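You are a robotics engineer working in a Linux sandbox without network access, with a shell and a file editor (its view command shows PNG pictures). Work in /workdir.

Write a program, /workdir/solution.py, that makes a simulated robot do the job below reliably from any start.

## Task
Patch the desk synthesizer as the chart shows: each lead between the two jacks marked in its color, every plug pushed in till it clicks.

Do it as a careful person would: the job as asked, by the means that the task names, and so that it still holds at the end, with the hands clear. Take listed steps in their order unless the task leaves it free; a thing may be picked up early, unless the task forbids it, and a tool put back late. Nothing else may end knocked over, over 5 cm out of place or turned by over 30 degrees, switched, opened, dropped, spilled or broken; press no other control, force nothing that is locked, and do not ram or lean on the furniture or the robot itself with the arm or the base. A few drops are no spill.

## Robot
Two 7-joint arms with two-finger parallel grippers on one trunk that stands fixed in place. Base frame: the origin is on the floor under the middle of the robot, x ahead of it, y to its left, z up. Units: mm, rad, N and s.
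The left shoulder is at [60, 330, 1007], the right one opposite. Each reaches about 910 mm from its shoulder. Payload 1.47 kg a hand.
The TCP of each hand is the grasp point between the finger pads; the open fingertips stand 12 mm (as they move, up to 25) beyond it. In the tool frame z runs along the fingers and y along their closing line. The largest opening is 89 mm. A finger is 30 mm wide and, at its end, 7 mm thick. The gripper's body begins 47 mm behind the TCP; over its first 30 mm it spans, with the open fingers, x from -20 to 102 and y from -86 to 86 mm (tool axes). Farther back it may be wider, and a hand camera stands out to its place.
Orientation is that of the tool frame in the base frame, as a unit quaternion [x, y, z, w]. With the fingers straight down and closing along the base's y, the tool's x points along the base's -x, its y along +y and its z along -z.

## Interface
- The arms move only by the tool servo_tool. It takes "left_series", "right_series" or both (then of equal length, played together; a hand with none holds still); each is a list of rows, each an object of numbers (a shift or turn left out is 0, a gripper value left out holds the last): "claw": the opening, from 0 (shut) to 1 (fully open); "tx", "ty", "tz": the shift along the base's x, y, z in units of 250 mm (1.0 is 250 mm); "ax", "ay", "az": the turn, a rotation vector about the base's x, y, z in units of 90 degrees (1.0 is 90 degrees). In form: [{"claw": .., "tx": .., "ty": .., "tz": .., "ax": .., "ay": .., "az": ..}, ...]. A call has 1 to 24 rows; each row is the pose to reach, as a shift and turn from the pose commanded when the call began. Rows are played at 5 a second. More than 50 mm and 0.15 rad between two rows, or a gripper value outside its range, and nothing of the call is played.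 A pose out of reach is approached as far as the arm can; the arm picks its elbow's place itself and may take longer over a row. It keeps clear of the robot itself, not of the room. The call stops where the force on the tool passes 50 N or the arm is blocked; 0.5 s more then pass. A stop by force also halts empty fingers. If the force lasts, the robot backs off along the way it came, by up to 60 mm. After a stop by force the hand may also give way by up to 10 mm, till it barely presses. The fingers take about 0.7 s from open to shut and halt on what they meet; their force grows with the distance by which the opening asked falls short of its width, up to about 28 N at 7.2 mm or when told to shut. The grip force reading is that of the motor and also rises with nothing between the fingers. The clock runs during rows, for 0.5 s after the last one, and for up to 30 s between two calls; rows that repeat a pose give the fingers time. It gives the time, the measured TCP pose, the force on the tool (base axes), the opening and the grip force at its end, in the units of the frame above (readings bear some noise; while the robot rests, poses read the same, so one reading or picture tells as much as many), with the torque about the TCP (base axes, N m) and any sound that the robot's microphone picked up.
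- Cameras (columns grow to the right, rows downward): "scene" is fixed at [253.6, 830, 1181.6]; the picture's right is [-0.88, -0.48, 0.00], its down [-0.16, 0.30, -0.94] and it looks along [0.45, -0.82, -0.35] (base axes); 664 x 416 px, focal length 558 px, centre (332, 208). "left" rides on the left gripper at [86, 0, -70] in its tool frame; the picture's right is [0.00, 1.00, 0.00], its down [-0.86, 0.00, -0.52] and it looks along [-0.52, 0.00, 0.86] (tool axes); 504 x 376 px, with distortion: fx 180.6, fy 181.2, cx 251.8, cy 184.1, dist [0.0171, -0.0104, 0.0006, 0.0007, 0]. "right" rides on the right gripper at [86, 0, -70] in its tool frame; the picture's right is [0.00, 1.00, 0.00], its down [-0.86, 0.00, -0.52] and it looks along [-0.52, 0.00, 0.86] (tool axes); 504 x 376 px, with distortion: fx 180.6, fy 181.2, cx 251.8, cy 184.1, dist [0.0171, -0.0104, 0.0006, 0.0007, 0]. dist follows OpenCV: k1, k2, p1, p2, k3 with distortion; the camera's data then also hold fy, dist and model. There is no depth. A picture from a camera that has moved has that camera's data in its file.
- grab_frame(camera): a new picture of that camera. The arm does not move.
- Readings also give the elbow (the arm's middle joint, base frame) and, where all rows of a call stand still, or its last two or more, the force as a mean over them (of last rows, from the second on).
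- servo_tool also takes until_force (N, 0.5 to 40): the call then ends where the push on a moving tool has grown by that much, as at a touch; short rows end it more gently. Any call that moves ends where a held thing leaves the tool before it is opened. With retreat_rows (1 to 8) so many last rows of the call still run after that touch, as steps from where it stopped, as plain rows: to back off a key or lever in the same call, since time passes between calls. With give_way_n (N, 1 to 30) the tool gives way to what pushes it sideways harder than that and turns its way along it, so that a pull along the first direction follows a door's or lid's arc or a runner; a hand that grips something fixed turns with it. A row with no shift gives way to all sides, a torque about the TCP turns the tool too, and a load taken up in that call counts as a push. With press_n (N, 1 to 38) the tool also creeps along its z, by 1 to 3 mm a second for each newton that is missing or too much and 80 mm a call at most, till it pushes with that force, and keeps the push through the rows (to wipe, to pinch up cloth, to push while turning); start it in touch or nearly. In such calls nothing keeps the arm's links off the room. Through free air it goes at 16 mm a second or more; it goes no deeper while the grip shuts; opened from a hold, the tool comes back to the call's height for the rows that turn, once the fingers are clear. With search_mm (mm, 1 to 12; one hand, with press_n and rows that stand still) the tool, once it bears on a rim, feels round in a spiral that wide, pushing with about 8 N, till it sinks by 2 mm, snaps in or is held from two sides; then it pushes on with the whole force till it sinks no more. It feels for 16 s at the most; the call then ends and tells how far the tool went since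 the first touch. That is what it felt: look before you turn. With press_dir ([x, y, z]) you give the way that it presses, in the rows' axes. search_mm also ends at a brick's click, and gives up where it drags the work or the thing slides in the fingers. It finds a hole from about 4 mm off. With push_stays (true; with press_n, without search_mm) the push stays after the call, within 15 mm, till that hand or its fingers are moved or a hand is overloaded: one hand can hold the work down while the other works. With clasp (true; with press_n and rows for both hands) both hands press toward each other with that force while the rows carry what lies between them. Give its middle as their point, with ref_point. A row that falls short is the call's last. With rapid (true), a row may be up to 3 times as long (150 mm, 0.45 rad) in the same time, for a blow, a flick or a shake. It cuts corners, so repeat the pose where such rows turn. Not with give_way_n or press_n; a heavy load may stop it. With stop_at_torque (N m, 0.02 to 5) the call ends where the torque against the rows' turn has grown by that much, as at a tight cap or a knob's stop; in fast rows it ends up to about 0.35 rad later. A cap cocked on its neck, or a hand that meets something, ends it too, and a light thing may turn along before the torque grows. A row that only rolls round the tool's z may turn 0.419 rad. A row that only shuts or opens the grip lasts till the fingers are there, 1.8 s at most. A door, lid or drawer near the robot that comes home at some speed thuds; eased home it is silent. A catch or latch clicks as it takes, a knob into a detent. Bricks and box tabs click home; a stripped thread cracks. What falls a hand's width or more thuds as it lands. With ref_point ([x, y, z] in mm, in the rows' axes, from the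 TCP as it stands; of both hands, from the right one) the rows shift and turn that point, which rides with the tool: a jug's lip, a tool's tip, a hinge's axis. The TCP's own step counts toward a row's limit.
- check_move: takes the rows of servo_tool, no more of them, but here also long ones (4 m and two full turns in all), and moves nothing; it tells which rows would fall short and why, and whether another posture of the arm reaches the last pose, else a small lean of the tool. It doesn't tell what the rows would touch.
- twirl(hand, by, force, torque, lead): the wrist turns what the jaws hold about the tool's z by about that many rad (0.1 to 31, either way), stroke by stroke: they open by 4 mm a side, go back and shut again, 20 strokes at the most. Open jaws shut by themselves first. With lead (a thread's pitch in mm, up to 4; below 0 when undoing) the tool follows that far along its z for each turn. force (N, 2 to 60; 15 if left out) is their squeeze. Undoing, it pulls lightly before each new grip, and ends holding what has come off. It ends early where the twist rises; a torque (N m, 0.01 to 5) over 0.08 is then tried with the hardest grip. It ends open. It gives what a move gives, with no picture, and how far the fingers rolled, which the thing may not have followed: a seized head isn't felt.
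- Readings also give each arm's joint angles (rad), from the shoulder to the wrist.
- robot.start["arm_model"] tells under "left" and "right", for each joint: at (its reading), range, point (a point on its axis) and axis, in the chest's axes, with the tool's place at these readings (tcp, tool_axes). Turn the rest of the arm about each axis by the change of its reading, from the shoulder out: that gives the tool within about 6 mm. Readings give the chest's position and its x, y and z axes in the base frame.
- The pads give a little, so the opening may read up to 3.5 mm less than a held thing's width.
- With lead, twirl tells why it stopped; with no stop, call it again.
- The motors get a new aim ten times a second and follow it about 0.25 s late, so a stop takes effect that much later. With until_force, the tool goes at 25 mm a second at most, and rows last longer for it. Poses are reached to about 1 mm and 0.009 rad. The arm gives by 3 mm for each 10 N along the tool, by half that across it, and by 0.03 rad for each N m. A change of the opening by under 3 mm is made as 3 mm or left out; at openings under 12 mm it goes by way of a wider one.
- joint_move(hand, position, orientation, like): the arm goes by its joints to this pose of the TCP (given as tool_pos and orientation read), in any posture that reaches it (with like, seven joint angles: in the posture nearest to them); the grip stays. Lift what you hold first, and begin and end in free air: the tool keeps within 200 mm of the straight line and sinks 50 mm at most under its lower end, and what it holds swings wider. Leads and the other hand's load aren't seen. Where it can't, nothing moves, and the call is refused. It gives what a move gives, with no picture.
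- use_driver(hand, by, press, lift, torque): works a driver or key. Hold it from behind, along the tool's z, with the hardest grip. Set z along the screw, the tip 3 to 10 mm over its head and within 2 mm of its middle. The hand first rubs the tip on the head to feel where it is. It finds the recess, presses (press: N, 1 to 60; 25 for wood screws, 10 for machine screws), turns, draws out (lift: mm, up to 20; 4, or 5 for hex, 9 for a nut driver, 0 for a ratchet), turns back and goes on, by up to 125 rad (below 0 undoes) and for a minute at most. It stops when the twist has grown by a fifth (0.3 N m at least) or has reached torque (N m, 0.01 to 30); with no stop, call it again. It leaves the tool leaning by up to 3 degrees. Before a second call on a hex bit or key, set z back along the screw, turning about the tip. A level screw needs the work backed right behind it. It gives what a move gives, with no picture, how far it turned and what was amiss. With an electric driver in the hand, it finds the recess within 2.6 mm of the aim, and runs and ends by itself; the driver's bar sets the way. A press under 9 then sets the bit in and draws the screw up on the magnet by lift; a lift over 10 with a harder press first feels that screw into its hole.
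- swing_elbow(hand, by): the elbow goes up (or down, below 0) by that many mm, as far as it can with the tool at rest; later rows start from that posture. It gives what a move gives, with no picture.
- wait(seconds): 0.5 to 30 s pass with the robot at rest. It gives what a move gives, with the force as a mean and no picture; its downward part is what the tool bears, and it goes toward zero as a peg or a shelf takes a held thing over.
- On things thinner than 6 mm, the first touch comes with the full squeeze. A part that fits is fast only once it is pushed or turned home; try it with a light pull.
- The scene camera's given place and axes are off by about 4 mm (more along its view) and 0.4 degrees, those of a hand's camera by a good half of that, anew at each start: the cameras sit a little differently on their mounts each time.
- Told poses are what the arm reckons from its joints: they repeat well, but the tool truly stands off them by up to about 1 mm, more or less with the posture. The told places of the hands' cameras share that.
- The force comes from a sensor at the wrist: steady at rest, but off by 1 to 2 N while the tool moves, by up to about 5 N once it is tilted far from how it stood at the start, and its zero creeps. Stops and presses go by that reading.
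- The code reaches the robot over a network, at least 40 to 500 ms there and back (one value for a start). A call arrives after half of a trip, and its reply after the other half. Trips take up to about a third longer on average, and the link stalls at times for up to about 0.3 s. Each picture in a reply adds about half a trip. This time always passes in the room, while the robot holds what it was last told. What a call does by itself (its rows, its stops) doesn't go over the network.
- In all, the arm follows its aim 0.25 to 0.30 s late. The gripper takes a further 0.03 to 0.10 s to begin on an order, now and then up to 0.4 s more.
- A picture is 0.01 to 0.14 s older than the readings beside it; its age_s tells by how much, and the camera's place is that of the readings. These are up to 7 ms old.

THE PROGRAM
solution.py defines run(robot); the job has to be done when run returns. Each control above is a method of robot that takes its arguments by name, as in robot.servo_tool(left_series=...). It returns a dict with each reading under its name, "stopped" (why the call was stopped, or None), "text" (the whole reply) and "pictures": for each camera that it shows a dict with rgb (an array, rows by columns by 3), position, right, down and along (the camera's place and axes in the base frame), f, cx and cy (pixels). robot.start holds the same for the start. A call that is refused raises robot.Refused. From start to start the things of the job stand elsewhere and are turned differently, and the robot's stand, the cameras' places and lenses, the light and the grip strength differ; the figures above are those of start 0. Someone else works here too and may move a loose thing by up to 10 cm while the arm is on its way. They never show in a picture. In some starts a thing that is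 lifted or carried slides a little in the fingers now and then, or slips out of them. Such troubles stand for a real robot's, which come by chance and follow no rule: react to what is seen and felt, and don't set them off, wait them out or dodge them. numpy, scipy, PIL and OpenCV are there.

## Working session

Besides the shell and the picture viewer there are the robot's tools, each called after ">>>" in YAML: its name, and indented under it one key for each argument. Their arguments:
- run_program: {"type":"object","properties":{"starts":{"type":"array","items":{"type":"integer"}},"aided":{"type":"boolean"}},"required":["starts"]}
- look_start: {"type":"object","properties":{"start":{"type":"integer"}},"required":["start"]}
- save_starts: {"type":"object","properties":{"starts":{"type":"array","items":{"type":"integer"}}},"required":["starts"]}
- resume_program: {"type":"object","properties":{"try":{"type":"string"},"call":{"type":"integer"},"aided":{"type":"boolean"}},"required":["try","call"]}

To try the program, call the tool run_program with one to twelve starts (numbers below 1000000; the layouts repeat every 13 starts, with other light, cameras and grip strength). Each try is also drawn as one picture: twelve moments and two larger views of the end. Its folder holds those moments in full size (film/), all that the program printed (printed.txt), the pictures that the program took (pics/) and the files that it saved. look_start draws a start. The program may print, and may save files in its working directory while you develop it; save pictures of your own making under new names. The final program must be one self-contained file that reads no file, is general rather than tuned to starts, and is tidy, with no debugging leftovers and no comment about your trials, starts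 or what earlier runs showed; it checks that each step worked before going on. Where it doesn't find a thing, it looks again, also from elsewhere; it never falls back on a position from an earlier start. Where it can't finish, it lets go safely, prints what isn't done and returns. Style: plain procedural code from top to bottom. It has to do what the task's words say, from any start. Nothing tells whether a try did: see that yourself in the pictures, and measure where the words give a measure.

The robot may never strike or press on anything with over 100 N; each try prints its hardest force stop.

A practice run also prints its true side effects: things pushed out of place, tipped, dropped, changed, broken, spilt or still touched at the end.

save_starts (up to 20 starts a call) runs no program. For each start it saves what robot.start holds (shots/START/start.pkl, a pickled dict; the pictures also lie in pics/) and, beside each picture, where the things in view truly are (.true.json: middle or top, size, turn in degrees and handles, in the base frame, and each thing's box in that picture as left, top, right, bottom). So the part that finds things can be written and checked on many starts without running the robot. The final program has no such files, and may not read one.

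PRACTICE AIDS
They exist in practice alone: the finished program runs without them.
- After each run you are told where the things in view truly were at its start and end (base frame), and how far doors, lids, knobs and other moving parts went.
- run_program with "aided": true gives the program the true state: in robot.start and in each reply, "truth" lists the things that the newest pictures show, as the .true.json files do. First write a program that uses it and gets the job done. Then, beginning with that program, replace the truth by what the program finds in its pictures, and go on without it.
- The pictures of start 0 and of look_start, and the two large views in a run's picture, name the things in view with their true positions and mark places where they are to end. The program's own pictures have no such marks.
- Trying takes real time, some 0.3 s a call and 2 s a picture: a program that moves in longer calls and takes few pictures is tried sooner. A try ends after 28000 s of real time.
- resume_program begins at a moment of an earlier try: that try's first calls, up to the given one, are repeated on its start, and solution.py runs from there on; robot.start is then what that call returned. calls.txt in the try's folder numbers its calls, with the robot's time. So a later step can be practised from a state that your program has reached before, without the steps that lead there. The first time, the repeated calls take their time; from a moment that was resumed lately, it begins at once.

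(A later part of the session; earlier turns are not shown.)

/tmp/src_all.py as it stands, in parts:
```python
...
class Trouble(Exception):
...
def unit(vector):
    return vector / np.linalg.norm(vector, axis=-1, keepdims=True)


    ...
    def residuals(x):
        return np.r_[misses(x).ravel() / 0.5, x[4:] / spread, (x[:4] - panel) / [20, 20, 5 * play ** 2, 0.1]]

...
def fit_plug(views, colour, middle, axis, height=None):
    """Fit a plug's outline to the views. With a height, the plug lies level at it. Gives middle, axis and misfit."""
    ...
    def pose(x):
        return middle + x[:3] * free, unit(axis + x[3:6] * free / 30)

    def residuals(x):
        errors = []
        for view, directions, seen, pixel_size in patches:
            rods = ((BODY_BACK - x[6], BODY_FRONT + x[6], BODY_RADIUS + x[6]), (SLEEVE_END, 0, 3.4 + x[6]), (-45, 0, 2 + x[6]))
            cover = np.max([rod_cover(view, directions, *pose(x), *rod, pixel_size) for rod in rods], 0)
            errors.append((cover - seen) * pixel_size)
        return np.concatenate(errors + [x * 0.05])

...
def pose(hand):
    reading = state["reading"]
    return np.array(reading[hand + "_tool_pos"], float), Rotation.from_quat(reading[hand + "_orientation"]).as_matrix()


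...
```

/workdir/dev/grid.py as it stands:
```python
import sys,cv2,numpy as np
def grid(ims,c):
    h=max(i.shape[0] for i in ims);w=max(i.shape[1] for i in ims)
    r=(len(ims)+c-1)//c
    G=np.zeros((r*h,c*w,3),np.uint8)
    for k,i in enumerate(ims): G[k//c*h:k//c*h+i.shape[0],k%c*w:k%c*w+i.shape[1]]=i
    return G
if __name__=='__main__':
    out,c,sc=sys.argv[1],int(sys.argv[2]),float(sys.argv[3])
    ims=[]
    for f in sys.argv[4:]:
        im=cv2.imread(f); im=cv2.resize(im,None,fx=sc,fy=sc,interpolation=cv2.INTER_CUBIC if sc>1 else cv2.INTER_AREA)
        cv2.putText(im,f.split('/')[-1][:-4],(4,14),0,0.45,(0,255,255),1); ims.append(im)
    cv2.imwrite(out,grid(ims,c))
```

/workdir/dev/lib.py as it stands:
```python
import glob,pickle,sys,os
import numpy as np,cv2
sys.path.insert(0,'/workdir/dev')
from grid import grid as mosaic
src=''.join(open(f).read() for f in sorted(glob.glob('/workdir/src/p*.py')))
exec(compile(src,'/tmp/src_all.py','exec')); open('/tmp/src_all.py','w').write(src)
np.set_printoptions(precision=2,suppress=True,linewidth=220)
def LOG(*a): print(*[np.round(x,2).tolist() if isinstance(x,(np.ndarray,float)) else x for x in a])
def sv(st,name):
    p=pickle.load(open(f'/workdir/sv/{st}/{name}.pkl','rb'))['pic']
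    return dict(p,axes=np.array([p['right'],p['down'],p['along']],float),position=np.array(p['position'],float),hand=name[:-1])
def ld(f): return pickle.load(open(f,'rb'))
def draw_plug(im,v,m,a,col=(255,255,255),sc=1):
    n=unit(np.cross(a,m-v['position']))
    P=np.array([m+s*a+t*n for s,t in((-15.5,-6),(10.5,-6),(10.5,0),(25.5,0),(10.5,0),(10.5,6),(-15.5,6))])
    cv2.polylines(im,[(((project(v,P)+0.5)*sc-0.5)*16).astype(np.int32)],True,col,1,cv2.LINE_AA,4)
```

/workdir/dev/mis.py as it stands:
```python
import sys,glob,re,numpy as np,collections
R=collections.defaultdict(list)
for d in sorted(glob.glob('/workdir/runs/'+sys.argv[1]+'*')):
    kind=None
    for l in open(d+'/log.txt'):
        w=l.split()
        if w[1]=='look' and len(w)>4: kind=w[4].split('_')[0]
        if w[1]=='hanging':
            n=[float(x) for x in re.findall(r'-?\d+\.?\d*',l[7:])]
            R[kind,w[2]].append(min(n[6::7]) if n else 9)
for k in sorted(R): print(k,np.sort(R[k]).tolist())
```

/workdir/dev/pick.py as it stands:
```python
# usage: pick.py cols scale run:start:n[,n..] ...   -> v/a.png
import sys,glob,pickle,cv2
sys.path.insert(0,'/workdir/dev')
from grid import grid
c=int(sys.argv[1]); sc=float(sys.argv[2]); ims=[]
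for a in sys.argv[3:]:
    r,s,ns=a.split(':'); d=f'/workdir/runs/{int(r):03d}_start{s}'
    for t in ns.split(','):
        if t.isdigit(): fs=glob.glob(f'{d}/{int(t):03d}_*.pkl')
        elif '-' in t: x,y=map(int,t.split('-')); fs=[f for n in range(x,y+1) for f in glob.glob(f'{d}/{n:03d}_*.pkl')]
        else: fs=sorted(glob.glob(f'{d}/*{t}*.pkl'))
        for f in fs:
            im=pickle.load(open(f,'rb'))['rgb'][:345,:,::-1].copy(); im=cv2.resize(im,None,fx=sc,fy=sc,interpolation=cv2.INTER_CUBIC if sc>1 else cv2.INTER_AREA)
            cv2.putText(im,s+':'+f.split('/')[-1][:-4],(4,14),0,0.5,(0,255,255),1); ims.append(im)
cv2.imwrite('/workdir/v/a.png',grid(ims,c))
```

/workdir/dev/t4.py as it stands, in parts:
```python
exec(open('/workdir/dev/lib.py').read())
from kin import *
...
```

```bash
cd /workdir; python dev/ins.py 029; grep -h "caught\|legs\|TROUBLE\|short\|lifted" runs/029_start*/log.txt | cut -c1-220; tail -15 runs/029_start8/log.txt | cut -c1-250; python dev/pick.py 3 1.2 29:0:end_ 29:1:end_ 29:4:end_
```

```text
 0 # 21 blue   l err [0.7 0.5 0.1] tilt 1 n18 down 10 end [ 0.2  0.3 -0.2] F17 
 0 # 31 blue   l err [-1.2  0.2 -0.2] tilt 4 n8 down 14 SEARCH [-0.8  0.1  5.5] end [-0.6  0.1  1.3] F12 
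 0 # 45 green  r err [-0.3 -0.8  0.6] tilt 1 n9 down 14 SEARCH [-1.9 -0.7  7.1] end [-1.3 -0.5  0.7] F22 
 0 # 55 green  r err [-0.6  0.1  1.6] tilt 0 n8 down 15 SEARCH [-1.5 -1.   6.3] end [-1.5 -0.9  2.1] F12 
 0 # 69 red    r err [ 0.3 -0.   0.4] tilt 0 n3 down 11 end [ 0.3 -0.8  0.3] F19 
 0 # 79 red    r err [ 0.6 -0.3  0.5] tilt 2 n7 down 13 SEARCH [-1.2 -0.9  6.4] end [-1.  -0.7  0.1] F19 
029_start0 6 insertions
 1 # 21 blue   l err [ 1.3 -0.1 -1.8] tilt 0 n16 down 9 end [ 0.6  0.  -1.5] F14 
 1 # 36 blue   l err [-1.1 -0.3  0.7] tilt 1 n11 down 11 end [0.  0.3 0.9] F19 
 1 # 50 green  r err [-0.2 -0.1 -0.5] tilt 1 n15 down 10 end [0.  0.4 1.1] F10 
 1 # 60 green  r err [0.1 0.1 0.9] tilt 2 n6 down 14 SEARCH [-1.7  0.1  6.9] end [-1.4  0.2  0.4] F19 
 1 # 74 red    r err [ 1.7  0.1 -0.8] tilt 1 n5 down 9 end [ 0.3  0.6 -1.4] F22 
 1 # 84 red    r err [ 0.5  0.5 -0.5] tilt 1 n6 down 10 end [-0.4 -0.  -0.4] F15 
029_start1 6 insertions
 4 # 21 blue   l err [ 0.9  0.3 -1. ] tilt 0 n17 down 9 end [-0.3 -0.5  0. ] F10 
 4 # 41 blue   l err [-0.  -0.2 -0.8] tilt 2 n11 down 8 end [ 0.8 -0.8 -0. ] F11 
 4 # 55 green  r err [-0.   0.4 -0.6] tilt 1 n15 down 10 end [0.7 0.3 0.5] F10 
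 4 # 65 green  r err [1.2 0.4 0.1] tilt 1 n9 down 9 end [-0.1 -0.1  0.2] F18 
 4 # 79 red    r err [ 0.7 -0.  -1.3] tilt 1 n4 down 10 end [ 0.3  0.1 -0.5] F18 
 4 # 94 red    r err [ 0.6  0.3 -0.5] tilt 1 n8 down 9 end [-0.1 -0.1  1.5] F12 
029_start4 6 insertions
  70.3 lifted 2.8 [0.0, 0.5, -0.2] [-0.089, 0.066, 0.579, 1.541, -0.002, 0.707, -1.11]
  88.0 caught 11.5 [-12.65, 0.22, 12.73] [-0.98, -0.0, 0.21] from pinch [3.09, -6.79, -222.97] [0.02, 0.23, -0.97]
 131.3 caught 12.2 [-12.34, -0.23, 13.44] [-0.97, -0.0, 0.23] from pinch [6.38, 31.92, -131.85] [0.11, 0.26, -0.96]
 131.3 legs 198.57 110.39
 206.0 lifted 2.8 [0.0, 0.0, 0.1] [-0.401, 0.086, 0.915, 1.545, -0.056, 0.705, -1.077]
 222.9 caught 12.2 [-12.34, -0.32, 13.34] [-0.97, -0.0, 0.24] from pinch [8.57, 2.63, -220.48] [-0.06, -0.06, -1.0]
 270.2 caught 12.2 [-12.42, -0.07, 12.25] [-0.98, -0.01, 0.21] from pinch [1.54, -39.93, -119.21] [-0.04, -0.13, -0.99]
 270.2 legs 195.36 100.86
 335.1 lifted 3.1 [-0.4, -0.2, -0.2] [-1.403, -0.34, 1.611, 1.513, 0.648, 0.815, -1.477]
 352.0 caught 11.9 [-12.21, -0.3, 13.68] [-0.96, -0.0, 0.27] from pinch [6.2, 9.67, -217.64] [-0.04, -0.02, -1.0]
 396.7 caught 11.9 [-12.56, 0.54, 12.62] [-0.98, -0.0, 0.21] from pinch [4.25, -42.59, -115.79] [-0.05, -0.15, -0.99]
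 396.7 legs 192.57 98.69
  70.0 lifted 3.2 [-0.3, 0.0, -0.4] [-0.044, 0.063, 0.532, 1.545, 0.007, 0.703, -1.115]
  86.8 caught 12.0 [-10.93, -0.04, 13.8] [-0.95, -0.0, 0.31] from pinch [4.48, -9.91, -221.6] [0.03, 0.02, -1.0]
 142.3 caught 12.0 [-10.88, 0.64, 13.95] [-0.96, -0.0, 0.28] from pinch [3.67, 38.7, -123.31] [0.06, 0.11, -0.99]
 142.3 legs 196.44 104.43
 210.3 lifted 2.4 [-0.9, 0.0, -0.6] [-1.438, -0.234, 1.737, 1.525, 0.466, 0.763, -1.379]
 227.1 caught 12.4 [-10.81, -0.16, 14.42] [-0.95, -0.0, 0.31] from pinch [0.26, 3.09, -239.09] [0.06, -0.04, -1.0]
 265.4 caught 12.0 [-11.78, -0.05, 13.1] [-0.96, -0.0, 0.27] from pinch [6.74, -30.99, -119.19] [0.04, -0.11, -0.99]
 265.4 legs 213.68 98.19
 334.2 lifted 3.2 [-1.1, 0.2, -0.3] [-1.436, -0.525, 1.468, 1.482, 0.927, 0.953, -1.604]
 350.8 caught 12.0 [-12.07, 0.32, 13.57] [-0.96, 0.0, 0.29] from pinch [2.27, 12.7, -220.61] [-0.01, -0.02, -1.0]
 396.7 caught 12.8 [-11.79, 0.47, 13.02] [-0.98, -0.0, 0.21] from pinch [9.67, -41.96, -109.9] [-0.0, -0.18, -0.98]
 396.7 legs 195.58 93.2
  70.7 lifted 3.1 [-0.3, -0.1, -0.1] [-0.113, 0.063, 0.606, 1.548, 0.003, 0.696, -1.11]
  89.0 caught 12.0 [-12.11, 0.81, 12.79] [-0.98, -0.0, 0.22] from pinch [8.85, 21.35, -209.12] [-0.01, 0.49, -0.87]
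 159.3 caught 12.0 [-13.34, -0.33, 12.83] [-0.98, -0.0, 0.21] from pinch [8.23, 24.72, -133.69] [0.1, 0.38, -0.92]
 159.3 legs 187.26 111.4
 223.9 lifted 3.1 [-0.1, 0.3, -0.6] [-0.164, 0.07, 0.654, 1.543, 0.012, 0.707, -1.122]
 240.8 caught 12.0 [-10.54, -0.36, 13.54] [-0.95, -0.0, 0.32] from pinch [-0.69, 14.56, -220.81] [0.04, -0.03, -1.0]
 280.5 caught 12.9 [-11.81, 0.1, 12.91] [-0.97, 0.0, 0.26] from pinch [11.63, -54.89, -88.98] [0.09, -0.18, -0.98]
 280.5 legs 195.95 81.88
 348.8 lifted 2.8 [0.3, 0.7, -0.2] [-1.415, -0.353, 1.611, 1.506, 0.667, 0.831, -1.484]
 365.7 caught 12.3 [-11.81, 0.32, 13.2] [-0.97, -0.0, 0.26] from pinch [14.72, 7.66, -230.26] [-0.04, -0.03, -1.0]
 425.7 caught 12.0 [-12.72, -0.64, 12.88] [-0.98, -0.0, 0.21] from pinch [3.95, -33.08, -118.7] [-0.06, -0.15, -0.99]
 425.7 legs 205.59 98.16
  72.3 lifted 3.2 [0.1, 0.2, -0.4] [-0.651, 0.14, 1.21, 1.541, -0.168, 0.712, -1.009]
  90.1 caught 12.0 [-10.75, -0.76, 13.54] [-0.95, -0.0, 0.31] from pinch [1.63, -16.57, -221.01] [0.04, 0.04, -1.0]
 131.9 caught 12.8 [-11.47, -0.34, 13.97] [-0.96, 0.0, 0.28] from pinch [8.25, 28.58, -126.53] [0.05, 0.11, -0.99]
 131.9 legs 196.32 104.68
 206.1 lifted 0.0 [-0.1, -0.2, -0.7] [-0.408, 0.096, 0.929, 1.534, -0.07, 0.714, -1.065]
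 247.0 TROUBLE green Trouble('no hanging plug is to be seen') 0.0 70.4 t):
 247.0 TROUBLE green Trouble('no hanging plug is to be seen') 0.0 70.4 t):
  File "solution.py", line 838, in run
    patch_lead(colour, patch[colour], hand)
    ~~~~~~~~~~^^^^^^^^^^^^^^^^^^^^^^^^^^^^^
  File "solution.py", line 810, in patch_lead
    long = catch(hand, colour, pinch_point(holder) + [0, 20 * SIDE[holder], -215], (80, 80, 80))
  File "solution.py", line 695, in catch
    middle, axis = find_hanging(hand, colour, place, span, azimuth)
                   ~~~~~~~~~~~~^^^^^^^^^^^^^^^^^^^^^^^^^^^^^^^^^^^^
  File "solution.py", line 689, in find_hanging
    raise Trouble("no hanging plug is to be seen")
<run_path>.Trouble: no hanging plug is to be seen

 247.0 look 48 left trouble
 247.0 look 49 right troubleTraceback (most recent call last):
  File "/workdir/dev/ins.py", line 9, in <module>
    if w[1]=='look' and len(w)>4 and w[4].startswith('hover_'):
       ~^^^
IndexError: list index out of range
```

View /workdir/v/a.png

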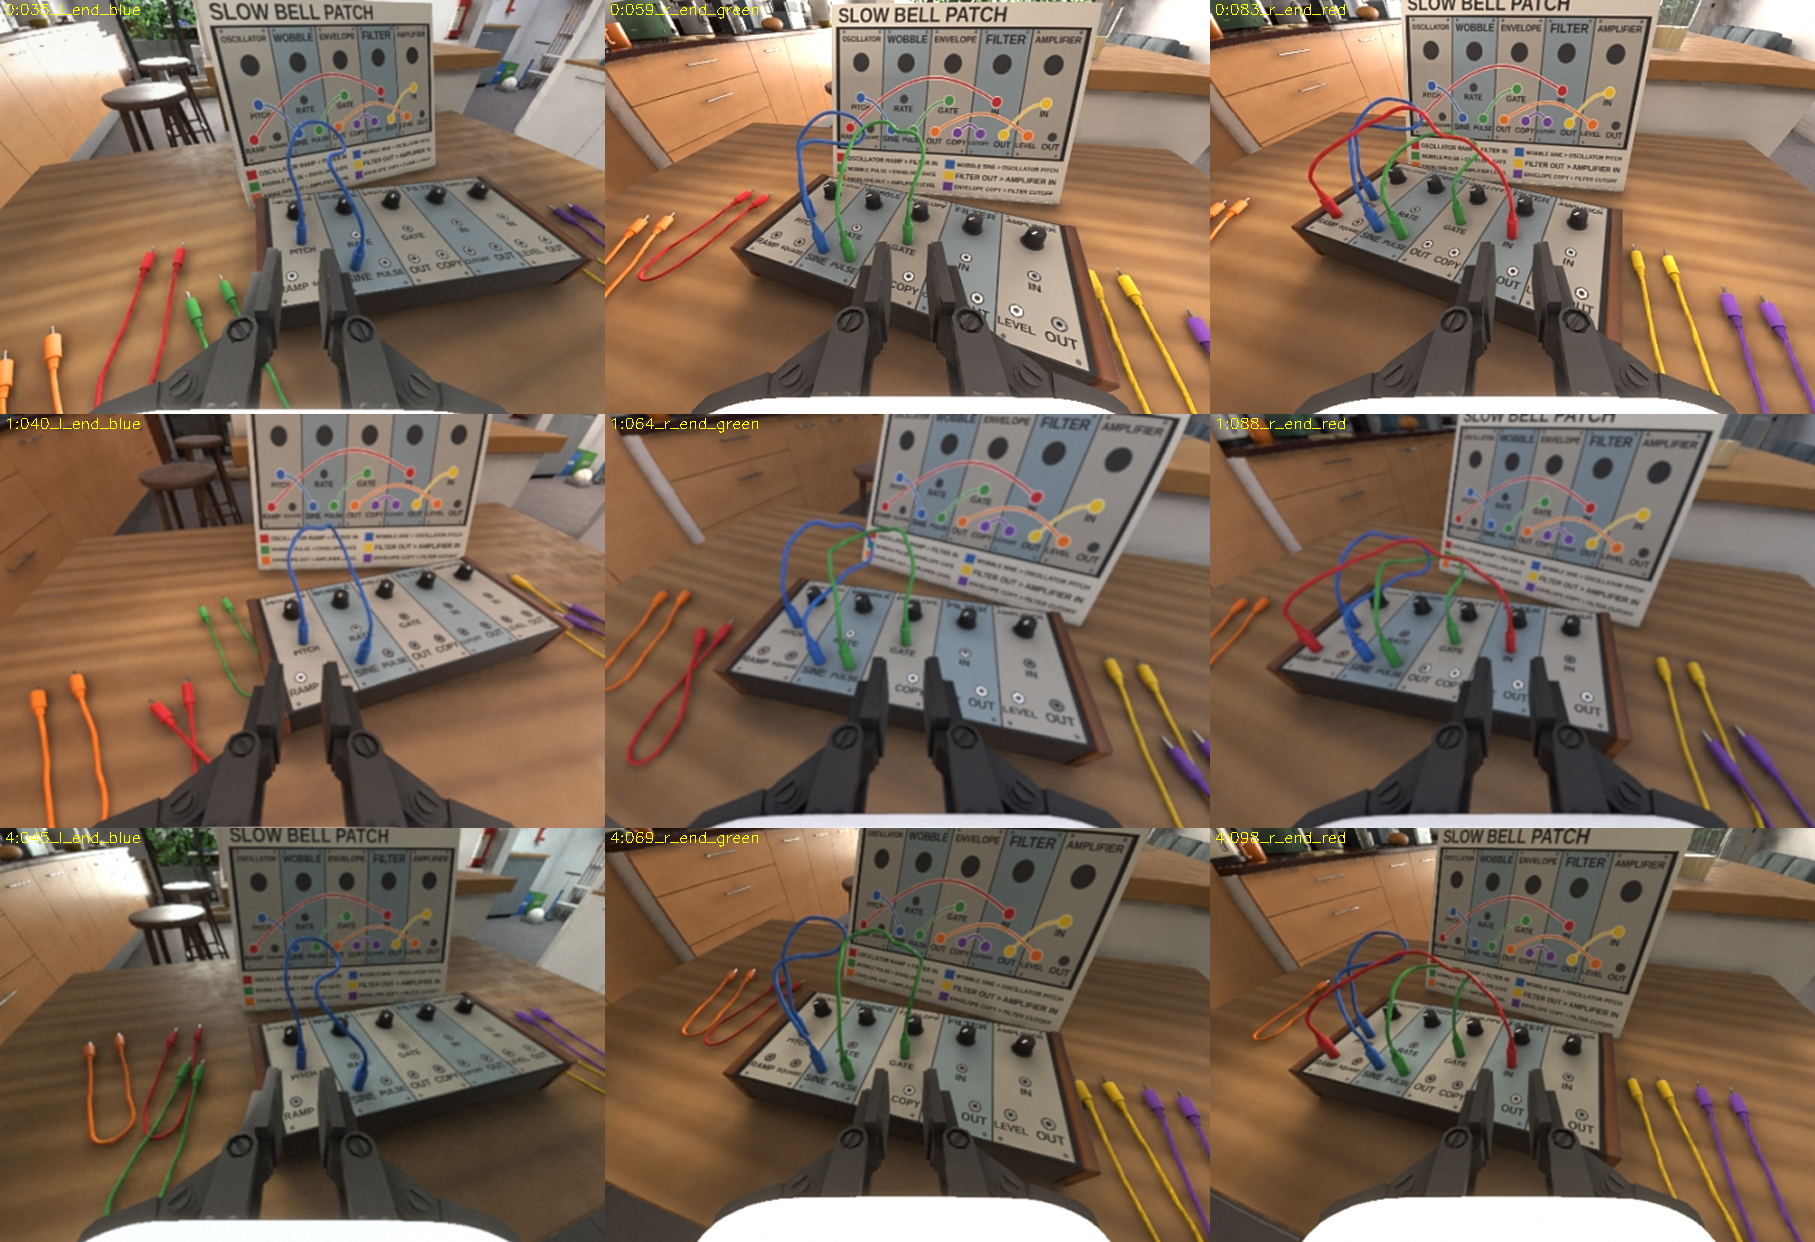

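```bash
cd /workdir && sed -i 's/^        w=l.split()$/        w=l.split()\n        if len(w)<2: continue/' dev/ins.py dev/mis.py && grep -A6 "table_green" runs/029_start8/log.txt | cut -c1-200; grep "hanging" runs/029_start4/log.txt | cut -c1-200; python dev/pick.py 4 0.9 29:8:36,37 29:4:24-33
```

```text
 181.5 look 36 left table_green
 181.5 lying green [([734.9, 135.7, 746.0], 21, 0.24, 1.0), ([720.1, 172.3, 746.0], 20, 0.19, 1.0)]
 181.5 hold [586.0, 124.0, 741.99] [0.91, 0.42, 0.0] 0.12 142.65 38.24 4.0
 186.5 look 37 left near_green
 186.5 near 4.0 [587.0, 124.0, 741.99] [0.91, 0.42, 0.0] 0.96894604
 189.0    ! servo_tool stopped in row 2 (left hand): the force on the tool changed by as much as was asked; the commanded pose now lies on the row's line, as far along as the tool got None
 189.0 touch [-0.05, 0.13, 4.13] [-0.7, 0.8, 0.2]
  76.3 hanging blue [659.36, -8.5, 1030.99] [-0.03, 0.51, -0.86] 0.05 [653.2, -22.26, 1108.34] [0.01, 0.01, -1.0] 0.33
  83.1 hanging blue [659.15, -8.4, 1031.43] [-0.01, 0.49, -0.87] 0.05
 116.9 hanging blue [625.22, 77.75, 879.8] [0.23, 0.27, -0.93] 0.11 [623.26, 65.07, 900.84] [0.13, 0.09, -0.99] 0.47
 124.1 hanging blue [625.36, 77.77, 879.16] [0.11, 0.37, -0.92] 0.22
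 132.1 hanging blue [624.6, 77.86, 879.93] [0.07, 0.39, -0.92] 0.2 [626.04, 61.28, 898.37] [0.23, -0.04, -0.97] 0.53
 139.2 hanging blue [625.39, 77.73, 879.24] [0.1, 0.38, -0.92] 0.17
 146.5 hanging blue [625.69, 77.63, 879.44] [0.23, 0.26, -0.94] 0.11 [624.26, 67.24, 895.84] [0.04, 0.37, -0.93] 0.3
 153.6 hanging blue [625.47, 78.12, 878.94] [0.1, 0.38, -0.92] 0.16
 229.1 hanging green [647.57, 44.05, 1020.4] [0.03, -0.05, -1.0] 0.07 [647.48, 44.09, 1020.45] [0.02, -0.03, -1.0] 0.09
 236.1 hanging green [649.26, 44.64, 1018.64] [0.04, -0.03, -1.0] 0.05
 268.6 hanging green [629.74, -64.76, 932.2] [0.1, -0.18, -0.98] 0.06 [629.68, -64.91, 932.03] [0.13, -0.15, -0.98] 0.03
 275.5 hanging green [628.71, -65.7, 933.28] [0.09, -0.19, -0.98] 0.04 [628.78, -65.75, 932.6] [0.09, -0.18, -0.98] 0.02
 354.1 hanging red [662.78, 36.91, 1011.22] [-0.02, -0.01, -1.0] 0.05 [662.89, 36.91, 1011.16] [-0.01, -0.02, -1.0] 0.09
 361.1 hanging red [664.42, 37.41, 1009.39] [-0.04, -0.03, -1.0] 0.04
 398.9 hanging red [621.88, 58.64, 912.57] [-0.04, -0.13, -0.99] 0.05 [621.8, 58.53, 912.15] [-0.01, -0.11, -0.99] 0.03
 406.0 hanging red [621.3, 57.88, 912.4] [-0.05, -0.14, -0.99] 0.14
 413.8 hanging red [621.49, 58.14, 912.39] [-0.05, -0.16, -0.99] 0.06
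 420.6 hanging red [621.48, 57.92, 912.53] [-0.06, -0.15, -0.99] 0.13
```

View /workdir/v/a.png

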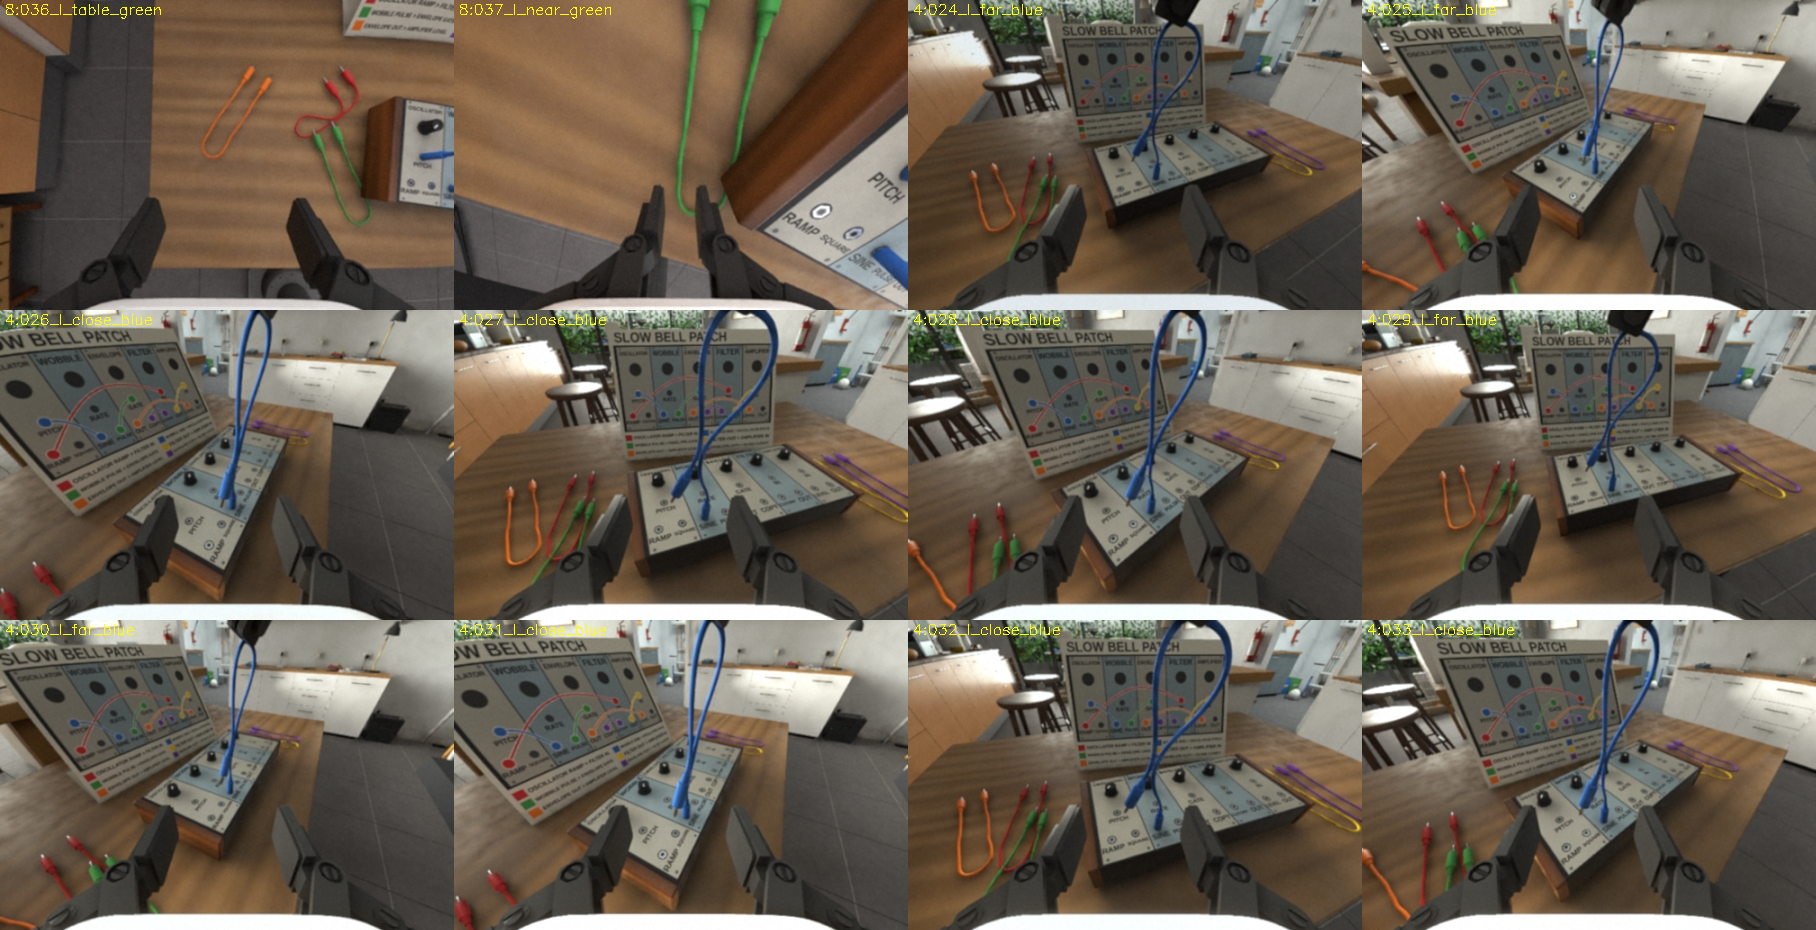

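```bash
cd /workdir && cat > dev/t5.py <<'E'
exec(open('/workdir/dev/lib.py').read().replace("src=''.join(open(f).read() for f in sorted(glob.glob('/workdir/src/p*.py')))","src=''.join(open(f).read() for f in sorted(glob.glob('/workdir/src/p*.py'))).replace('return *pose(x), np.sum(residuals(x) ** 2) / (312 * len(patches))','r=residuals(x)[:-7]; return *pose(x), np.array([np.sum(np.maximum(r,0)**2),np.sum(np.minimum(r,0)**2)]) / (312 * len(patches))')"))
import re
from multiprocessing import Pool
jobs=[]
for d in sorted(glob.glob('/workdir/runs/029*')+glob.glob('/workdir/runs/025*')):
    looks=[]
    for l in open(d+'/log.txt'):
        w=l.split()
        if len(w)<2: continue
        if w[1]=='look' and len(w)>4: looks.append((int(w[2]),w[4].split('_')[0]))
        if w[1]=='hanging':
            n=np.array([float(x) for x in re.findall(r'-?\d+\.?\d*',l[7:])]).reshape(-1,7)
            k=looks[-1][1]; ns=[a for a,_ in looks[-(2 if k=='far' else 3):]]
            for p in n:
                if p[6]>0.09: jobs.append((d,ns,k,w[2],p))
def f(j):
    d,ns,k,c,p=j
    vs=[ld(glob.glob(f'{d}/{n:03d}_*.pkl')[0]) for n in ns]
    m,a,e=fit_plug(vs,c,p[:3],unit(p[3:6]))
    errs=[min([np.linalg.norm(np.array(t['centre'])-m) for t in v.get('truth') or [] if t['name']==c+' plug']+[99]) for v in vs]
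    return f"{d[-10:]} {ns[0]:3} {k:5} {c:6} {e} err {np.round(errs,1)}"
with Pool(4) as P:
    for s in P.map(f,jobs): print(s)
E
nproc; python dev/t5.py
```

```text
2
025_start1  22 close blue   [0.02 0.04] err [1.7 2.1 2.1]
025_start1  98 far   purple [0.04 0.05] err [99 99]
025_start1 119 far   orange [0.05 0.05] err [8.7 7.4]
025_start1 125 far   orange [0.17 0.12] err [28.4 21.3]
025_start1 125 far   orange [0.09 0.37] err [53.4 72.2]
025_start2  41 far   green  [0.26 0.25] err [ 6.6 17.1]
025_start2  97 far   purple [0.18 0.13] err [99 99]
025_start2  97 far   purple [0.11 0.22] err [99 99]
025_start2 118 far   orange [0.11 0.35] err [97.2 97.5]
025_start3  41 far   green  [0.16 0.28] err [38.9 40.4]
025_start3  41 far   green  [0.21 0.17] err [33.  34.1]
025_start3  70 far   yellow [0.19 0.47] err [41.8 41.8]
025_start3 114 far   orange [0.04 0.03] err [2.7 2.4]
025_start3 116 close orange [0.03 0.03] err [1.9 1.9 1.9]
025_start4  22 far   blue   [0.07 0.11] err [16.8  8.7]
025_start4  22 far   blue   [0.07 0.11] err [16.9  8.7]
025_start4  79 far   yellow [0.07 0.05] err [2.2 2.3]
025_start4  79 far   yellow [0.12 0.35] err [91.9 92. ]
025_start4  85 far   yellow [0.16 0.16] err [53.7 32.5]
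025_start4  85 far   yellow [0.17 0.13] err [53.3 31.6]
025_start4  87 close yellow [0.14 0.11] err [16.1 16.9 16.9]
025_start4  87 close yellow [0.14 0.11] err [16.  16.8 16.8]
025_start4  90 close yellow [0.03 0.09] err [1.3 1.3 1.3]
025_start4  90 close yellow [0.03 0.1 ] err [1.3 1.3 1.3]
025_start4  93 close yellow [0.03 0.1 ] err [1.7 1.7 1.7]
025_start4  93 close yellow [0.03 0.1 ] err [1.7 1.7 1.7]
025_start4 112 far   purple [0.03 0.03] err [99 99]
025_start5  79 close yellow [0.06 0.05] err [4.  2.9 3.2]
025_start5  79 close yellow [0.06 0.05] err [4.  2.9 3.2]
025_start5  83 far   yellow [0.13 0.1 ] err [94.6 99. ]
025_start5  83 far   yellow [0.18 0.25] err [99 99]
025_start5 100 far   purple [0.08 0.26] err [99 99]
025_start6  83 far   yellow [0.18 0.24] err [20.8 12.6]
025_start6  83 far   yellow [0.1  0.22] err [25.  16.5]
025_start6 100 far   purple [0.11 0.18] err [99 99]
025_start6 100 far   purple [0.1  0.18] err [99 99]
025_start6 117 close orange [0.05 0.04] err [1.3 1.3 1.3]
025_start6 121 far   orange [0.16 0.34] err [90.9 90.9]
025_start6 123 close orange [0.03 0.02] err [0.7 0.7 0.7]
025_start7  35 far   green  [0.08 0.08] err [65.2 80.2]
025_start7  52 far   red    [0.1  0.15] err [12.6 17.3]
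025_start7  52 far   red    [0.02 0.34] err [74.2 76.8]
025_start7  54 close red    [0.04 0.04] err [5.2 4.8 4.7]
025_start7  94 far   purple [0.12 0.14] err [99 99]
025_start7  94 far   purple [0.12 0.14] err [99 99]
025_start7 111 far   orange [0.17 0.19] err [90.8 99. ]
025_start7 111 far   orange [0.11 0.22] err [91.9 99. ]
025_start8  14 far   blue   [0.04 0.06] err [4.4 5.7]
025_start8  14 far   blue   [0.05 0.06] err [4.3 5.7]
025_start8  56 far   red    [0.1  0.31] err [0.8 0.4]
025_start8  62 far   red    [0.02 0.03] err [2.8 2.8]
025_start8  64 close red    [0.02 0.05] err [1.8 1.8 1.8]
025_start8 125 far   orange [0.15 0.27] err [60.9 78.7]
025_start8 125 far   orange [0.14 0.13] err [55.5 73.4]
029_start0  24 far   blue   [0.03 0.05] err [1. 1.]
029_start0  26 close blue   [0.03 0.13] err [0.9 0.9 0.2]
029_start0  50 close green  [0.02 0.13] err [1.2 1.2 1.2]
029_start0  50 close green  [0.02 0.13] err [1.2 1.2 1.2]
029_start0  62 far   red    [0.02 0.05] err [1.7 1.1]
029_start0  74 close red    [0.02 0.14] err [0.9 0.9 0.2]
029_start0  74 close red    [0.02 0.15] err [0.9 0.9 0.3]
029_start1  26 close blue   [0.02 0.11] err [0.2 0.2 1. ]
029_start1  29 far   blue   [0.03 0.11] err [1.4 1.4]
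029_start1  31 close blue   [0.02 0.1 ] err [0.7 0.7 0.7]
029_start1  55 close green  [0.02 0.05] err [1. 1. 1.]
029_start4  14 far   blue   [0.38 0.13] err [4.5 3.5]
029_start4  24 far   blue   [0.04 0.1 ] err [0.3 1.1]
029_start4  24 far   blue   [0.17 0.21] err [15.1 15. ]
029_start4  26 close blue   [0.02 0.14] err [1.6 1.6 1.6]
029_start4  29 far   blue   [0.04 0.15] err [0.6 0.6]
029_start4  29 far   blue   [0.15 0.23] err [15.7 15.7]
029_start4  31 close blue   [0.03 0.15] err [1.6 1.6 1.6]
029_start4  34 far   blue   [0.04 0.09] err [1.6 1.6]
029_start4  34 far   blue   [0.19 0.15] err [9.3 9.3]
029_start4  36 close blue   [0.03 0.16] err [1.6 1.6 1.6]
029_start4  84 close red    [0.02 0.12] err [0.7 0.7 0.7]
029_start4  89 close red    [0.02 0.11] err [0.9 0.9 0.9]
```

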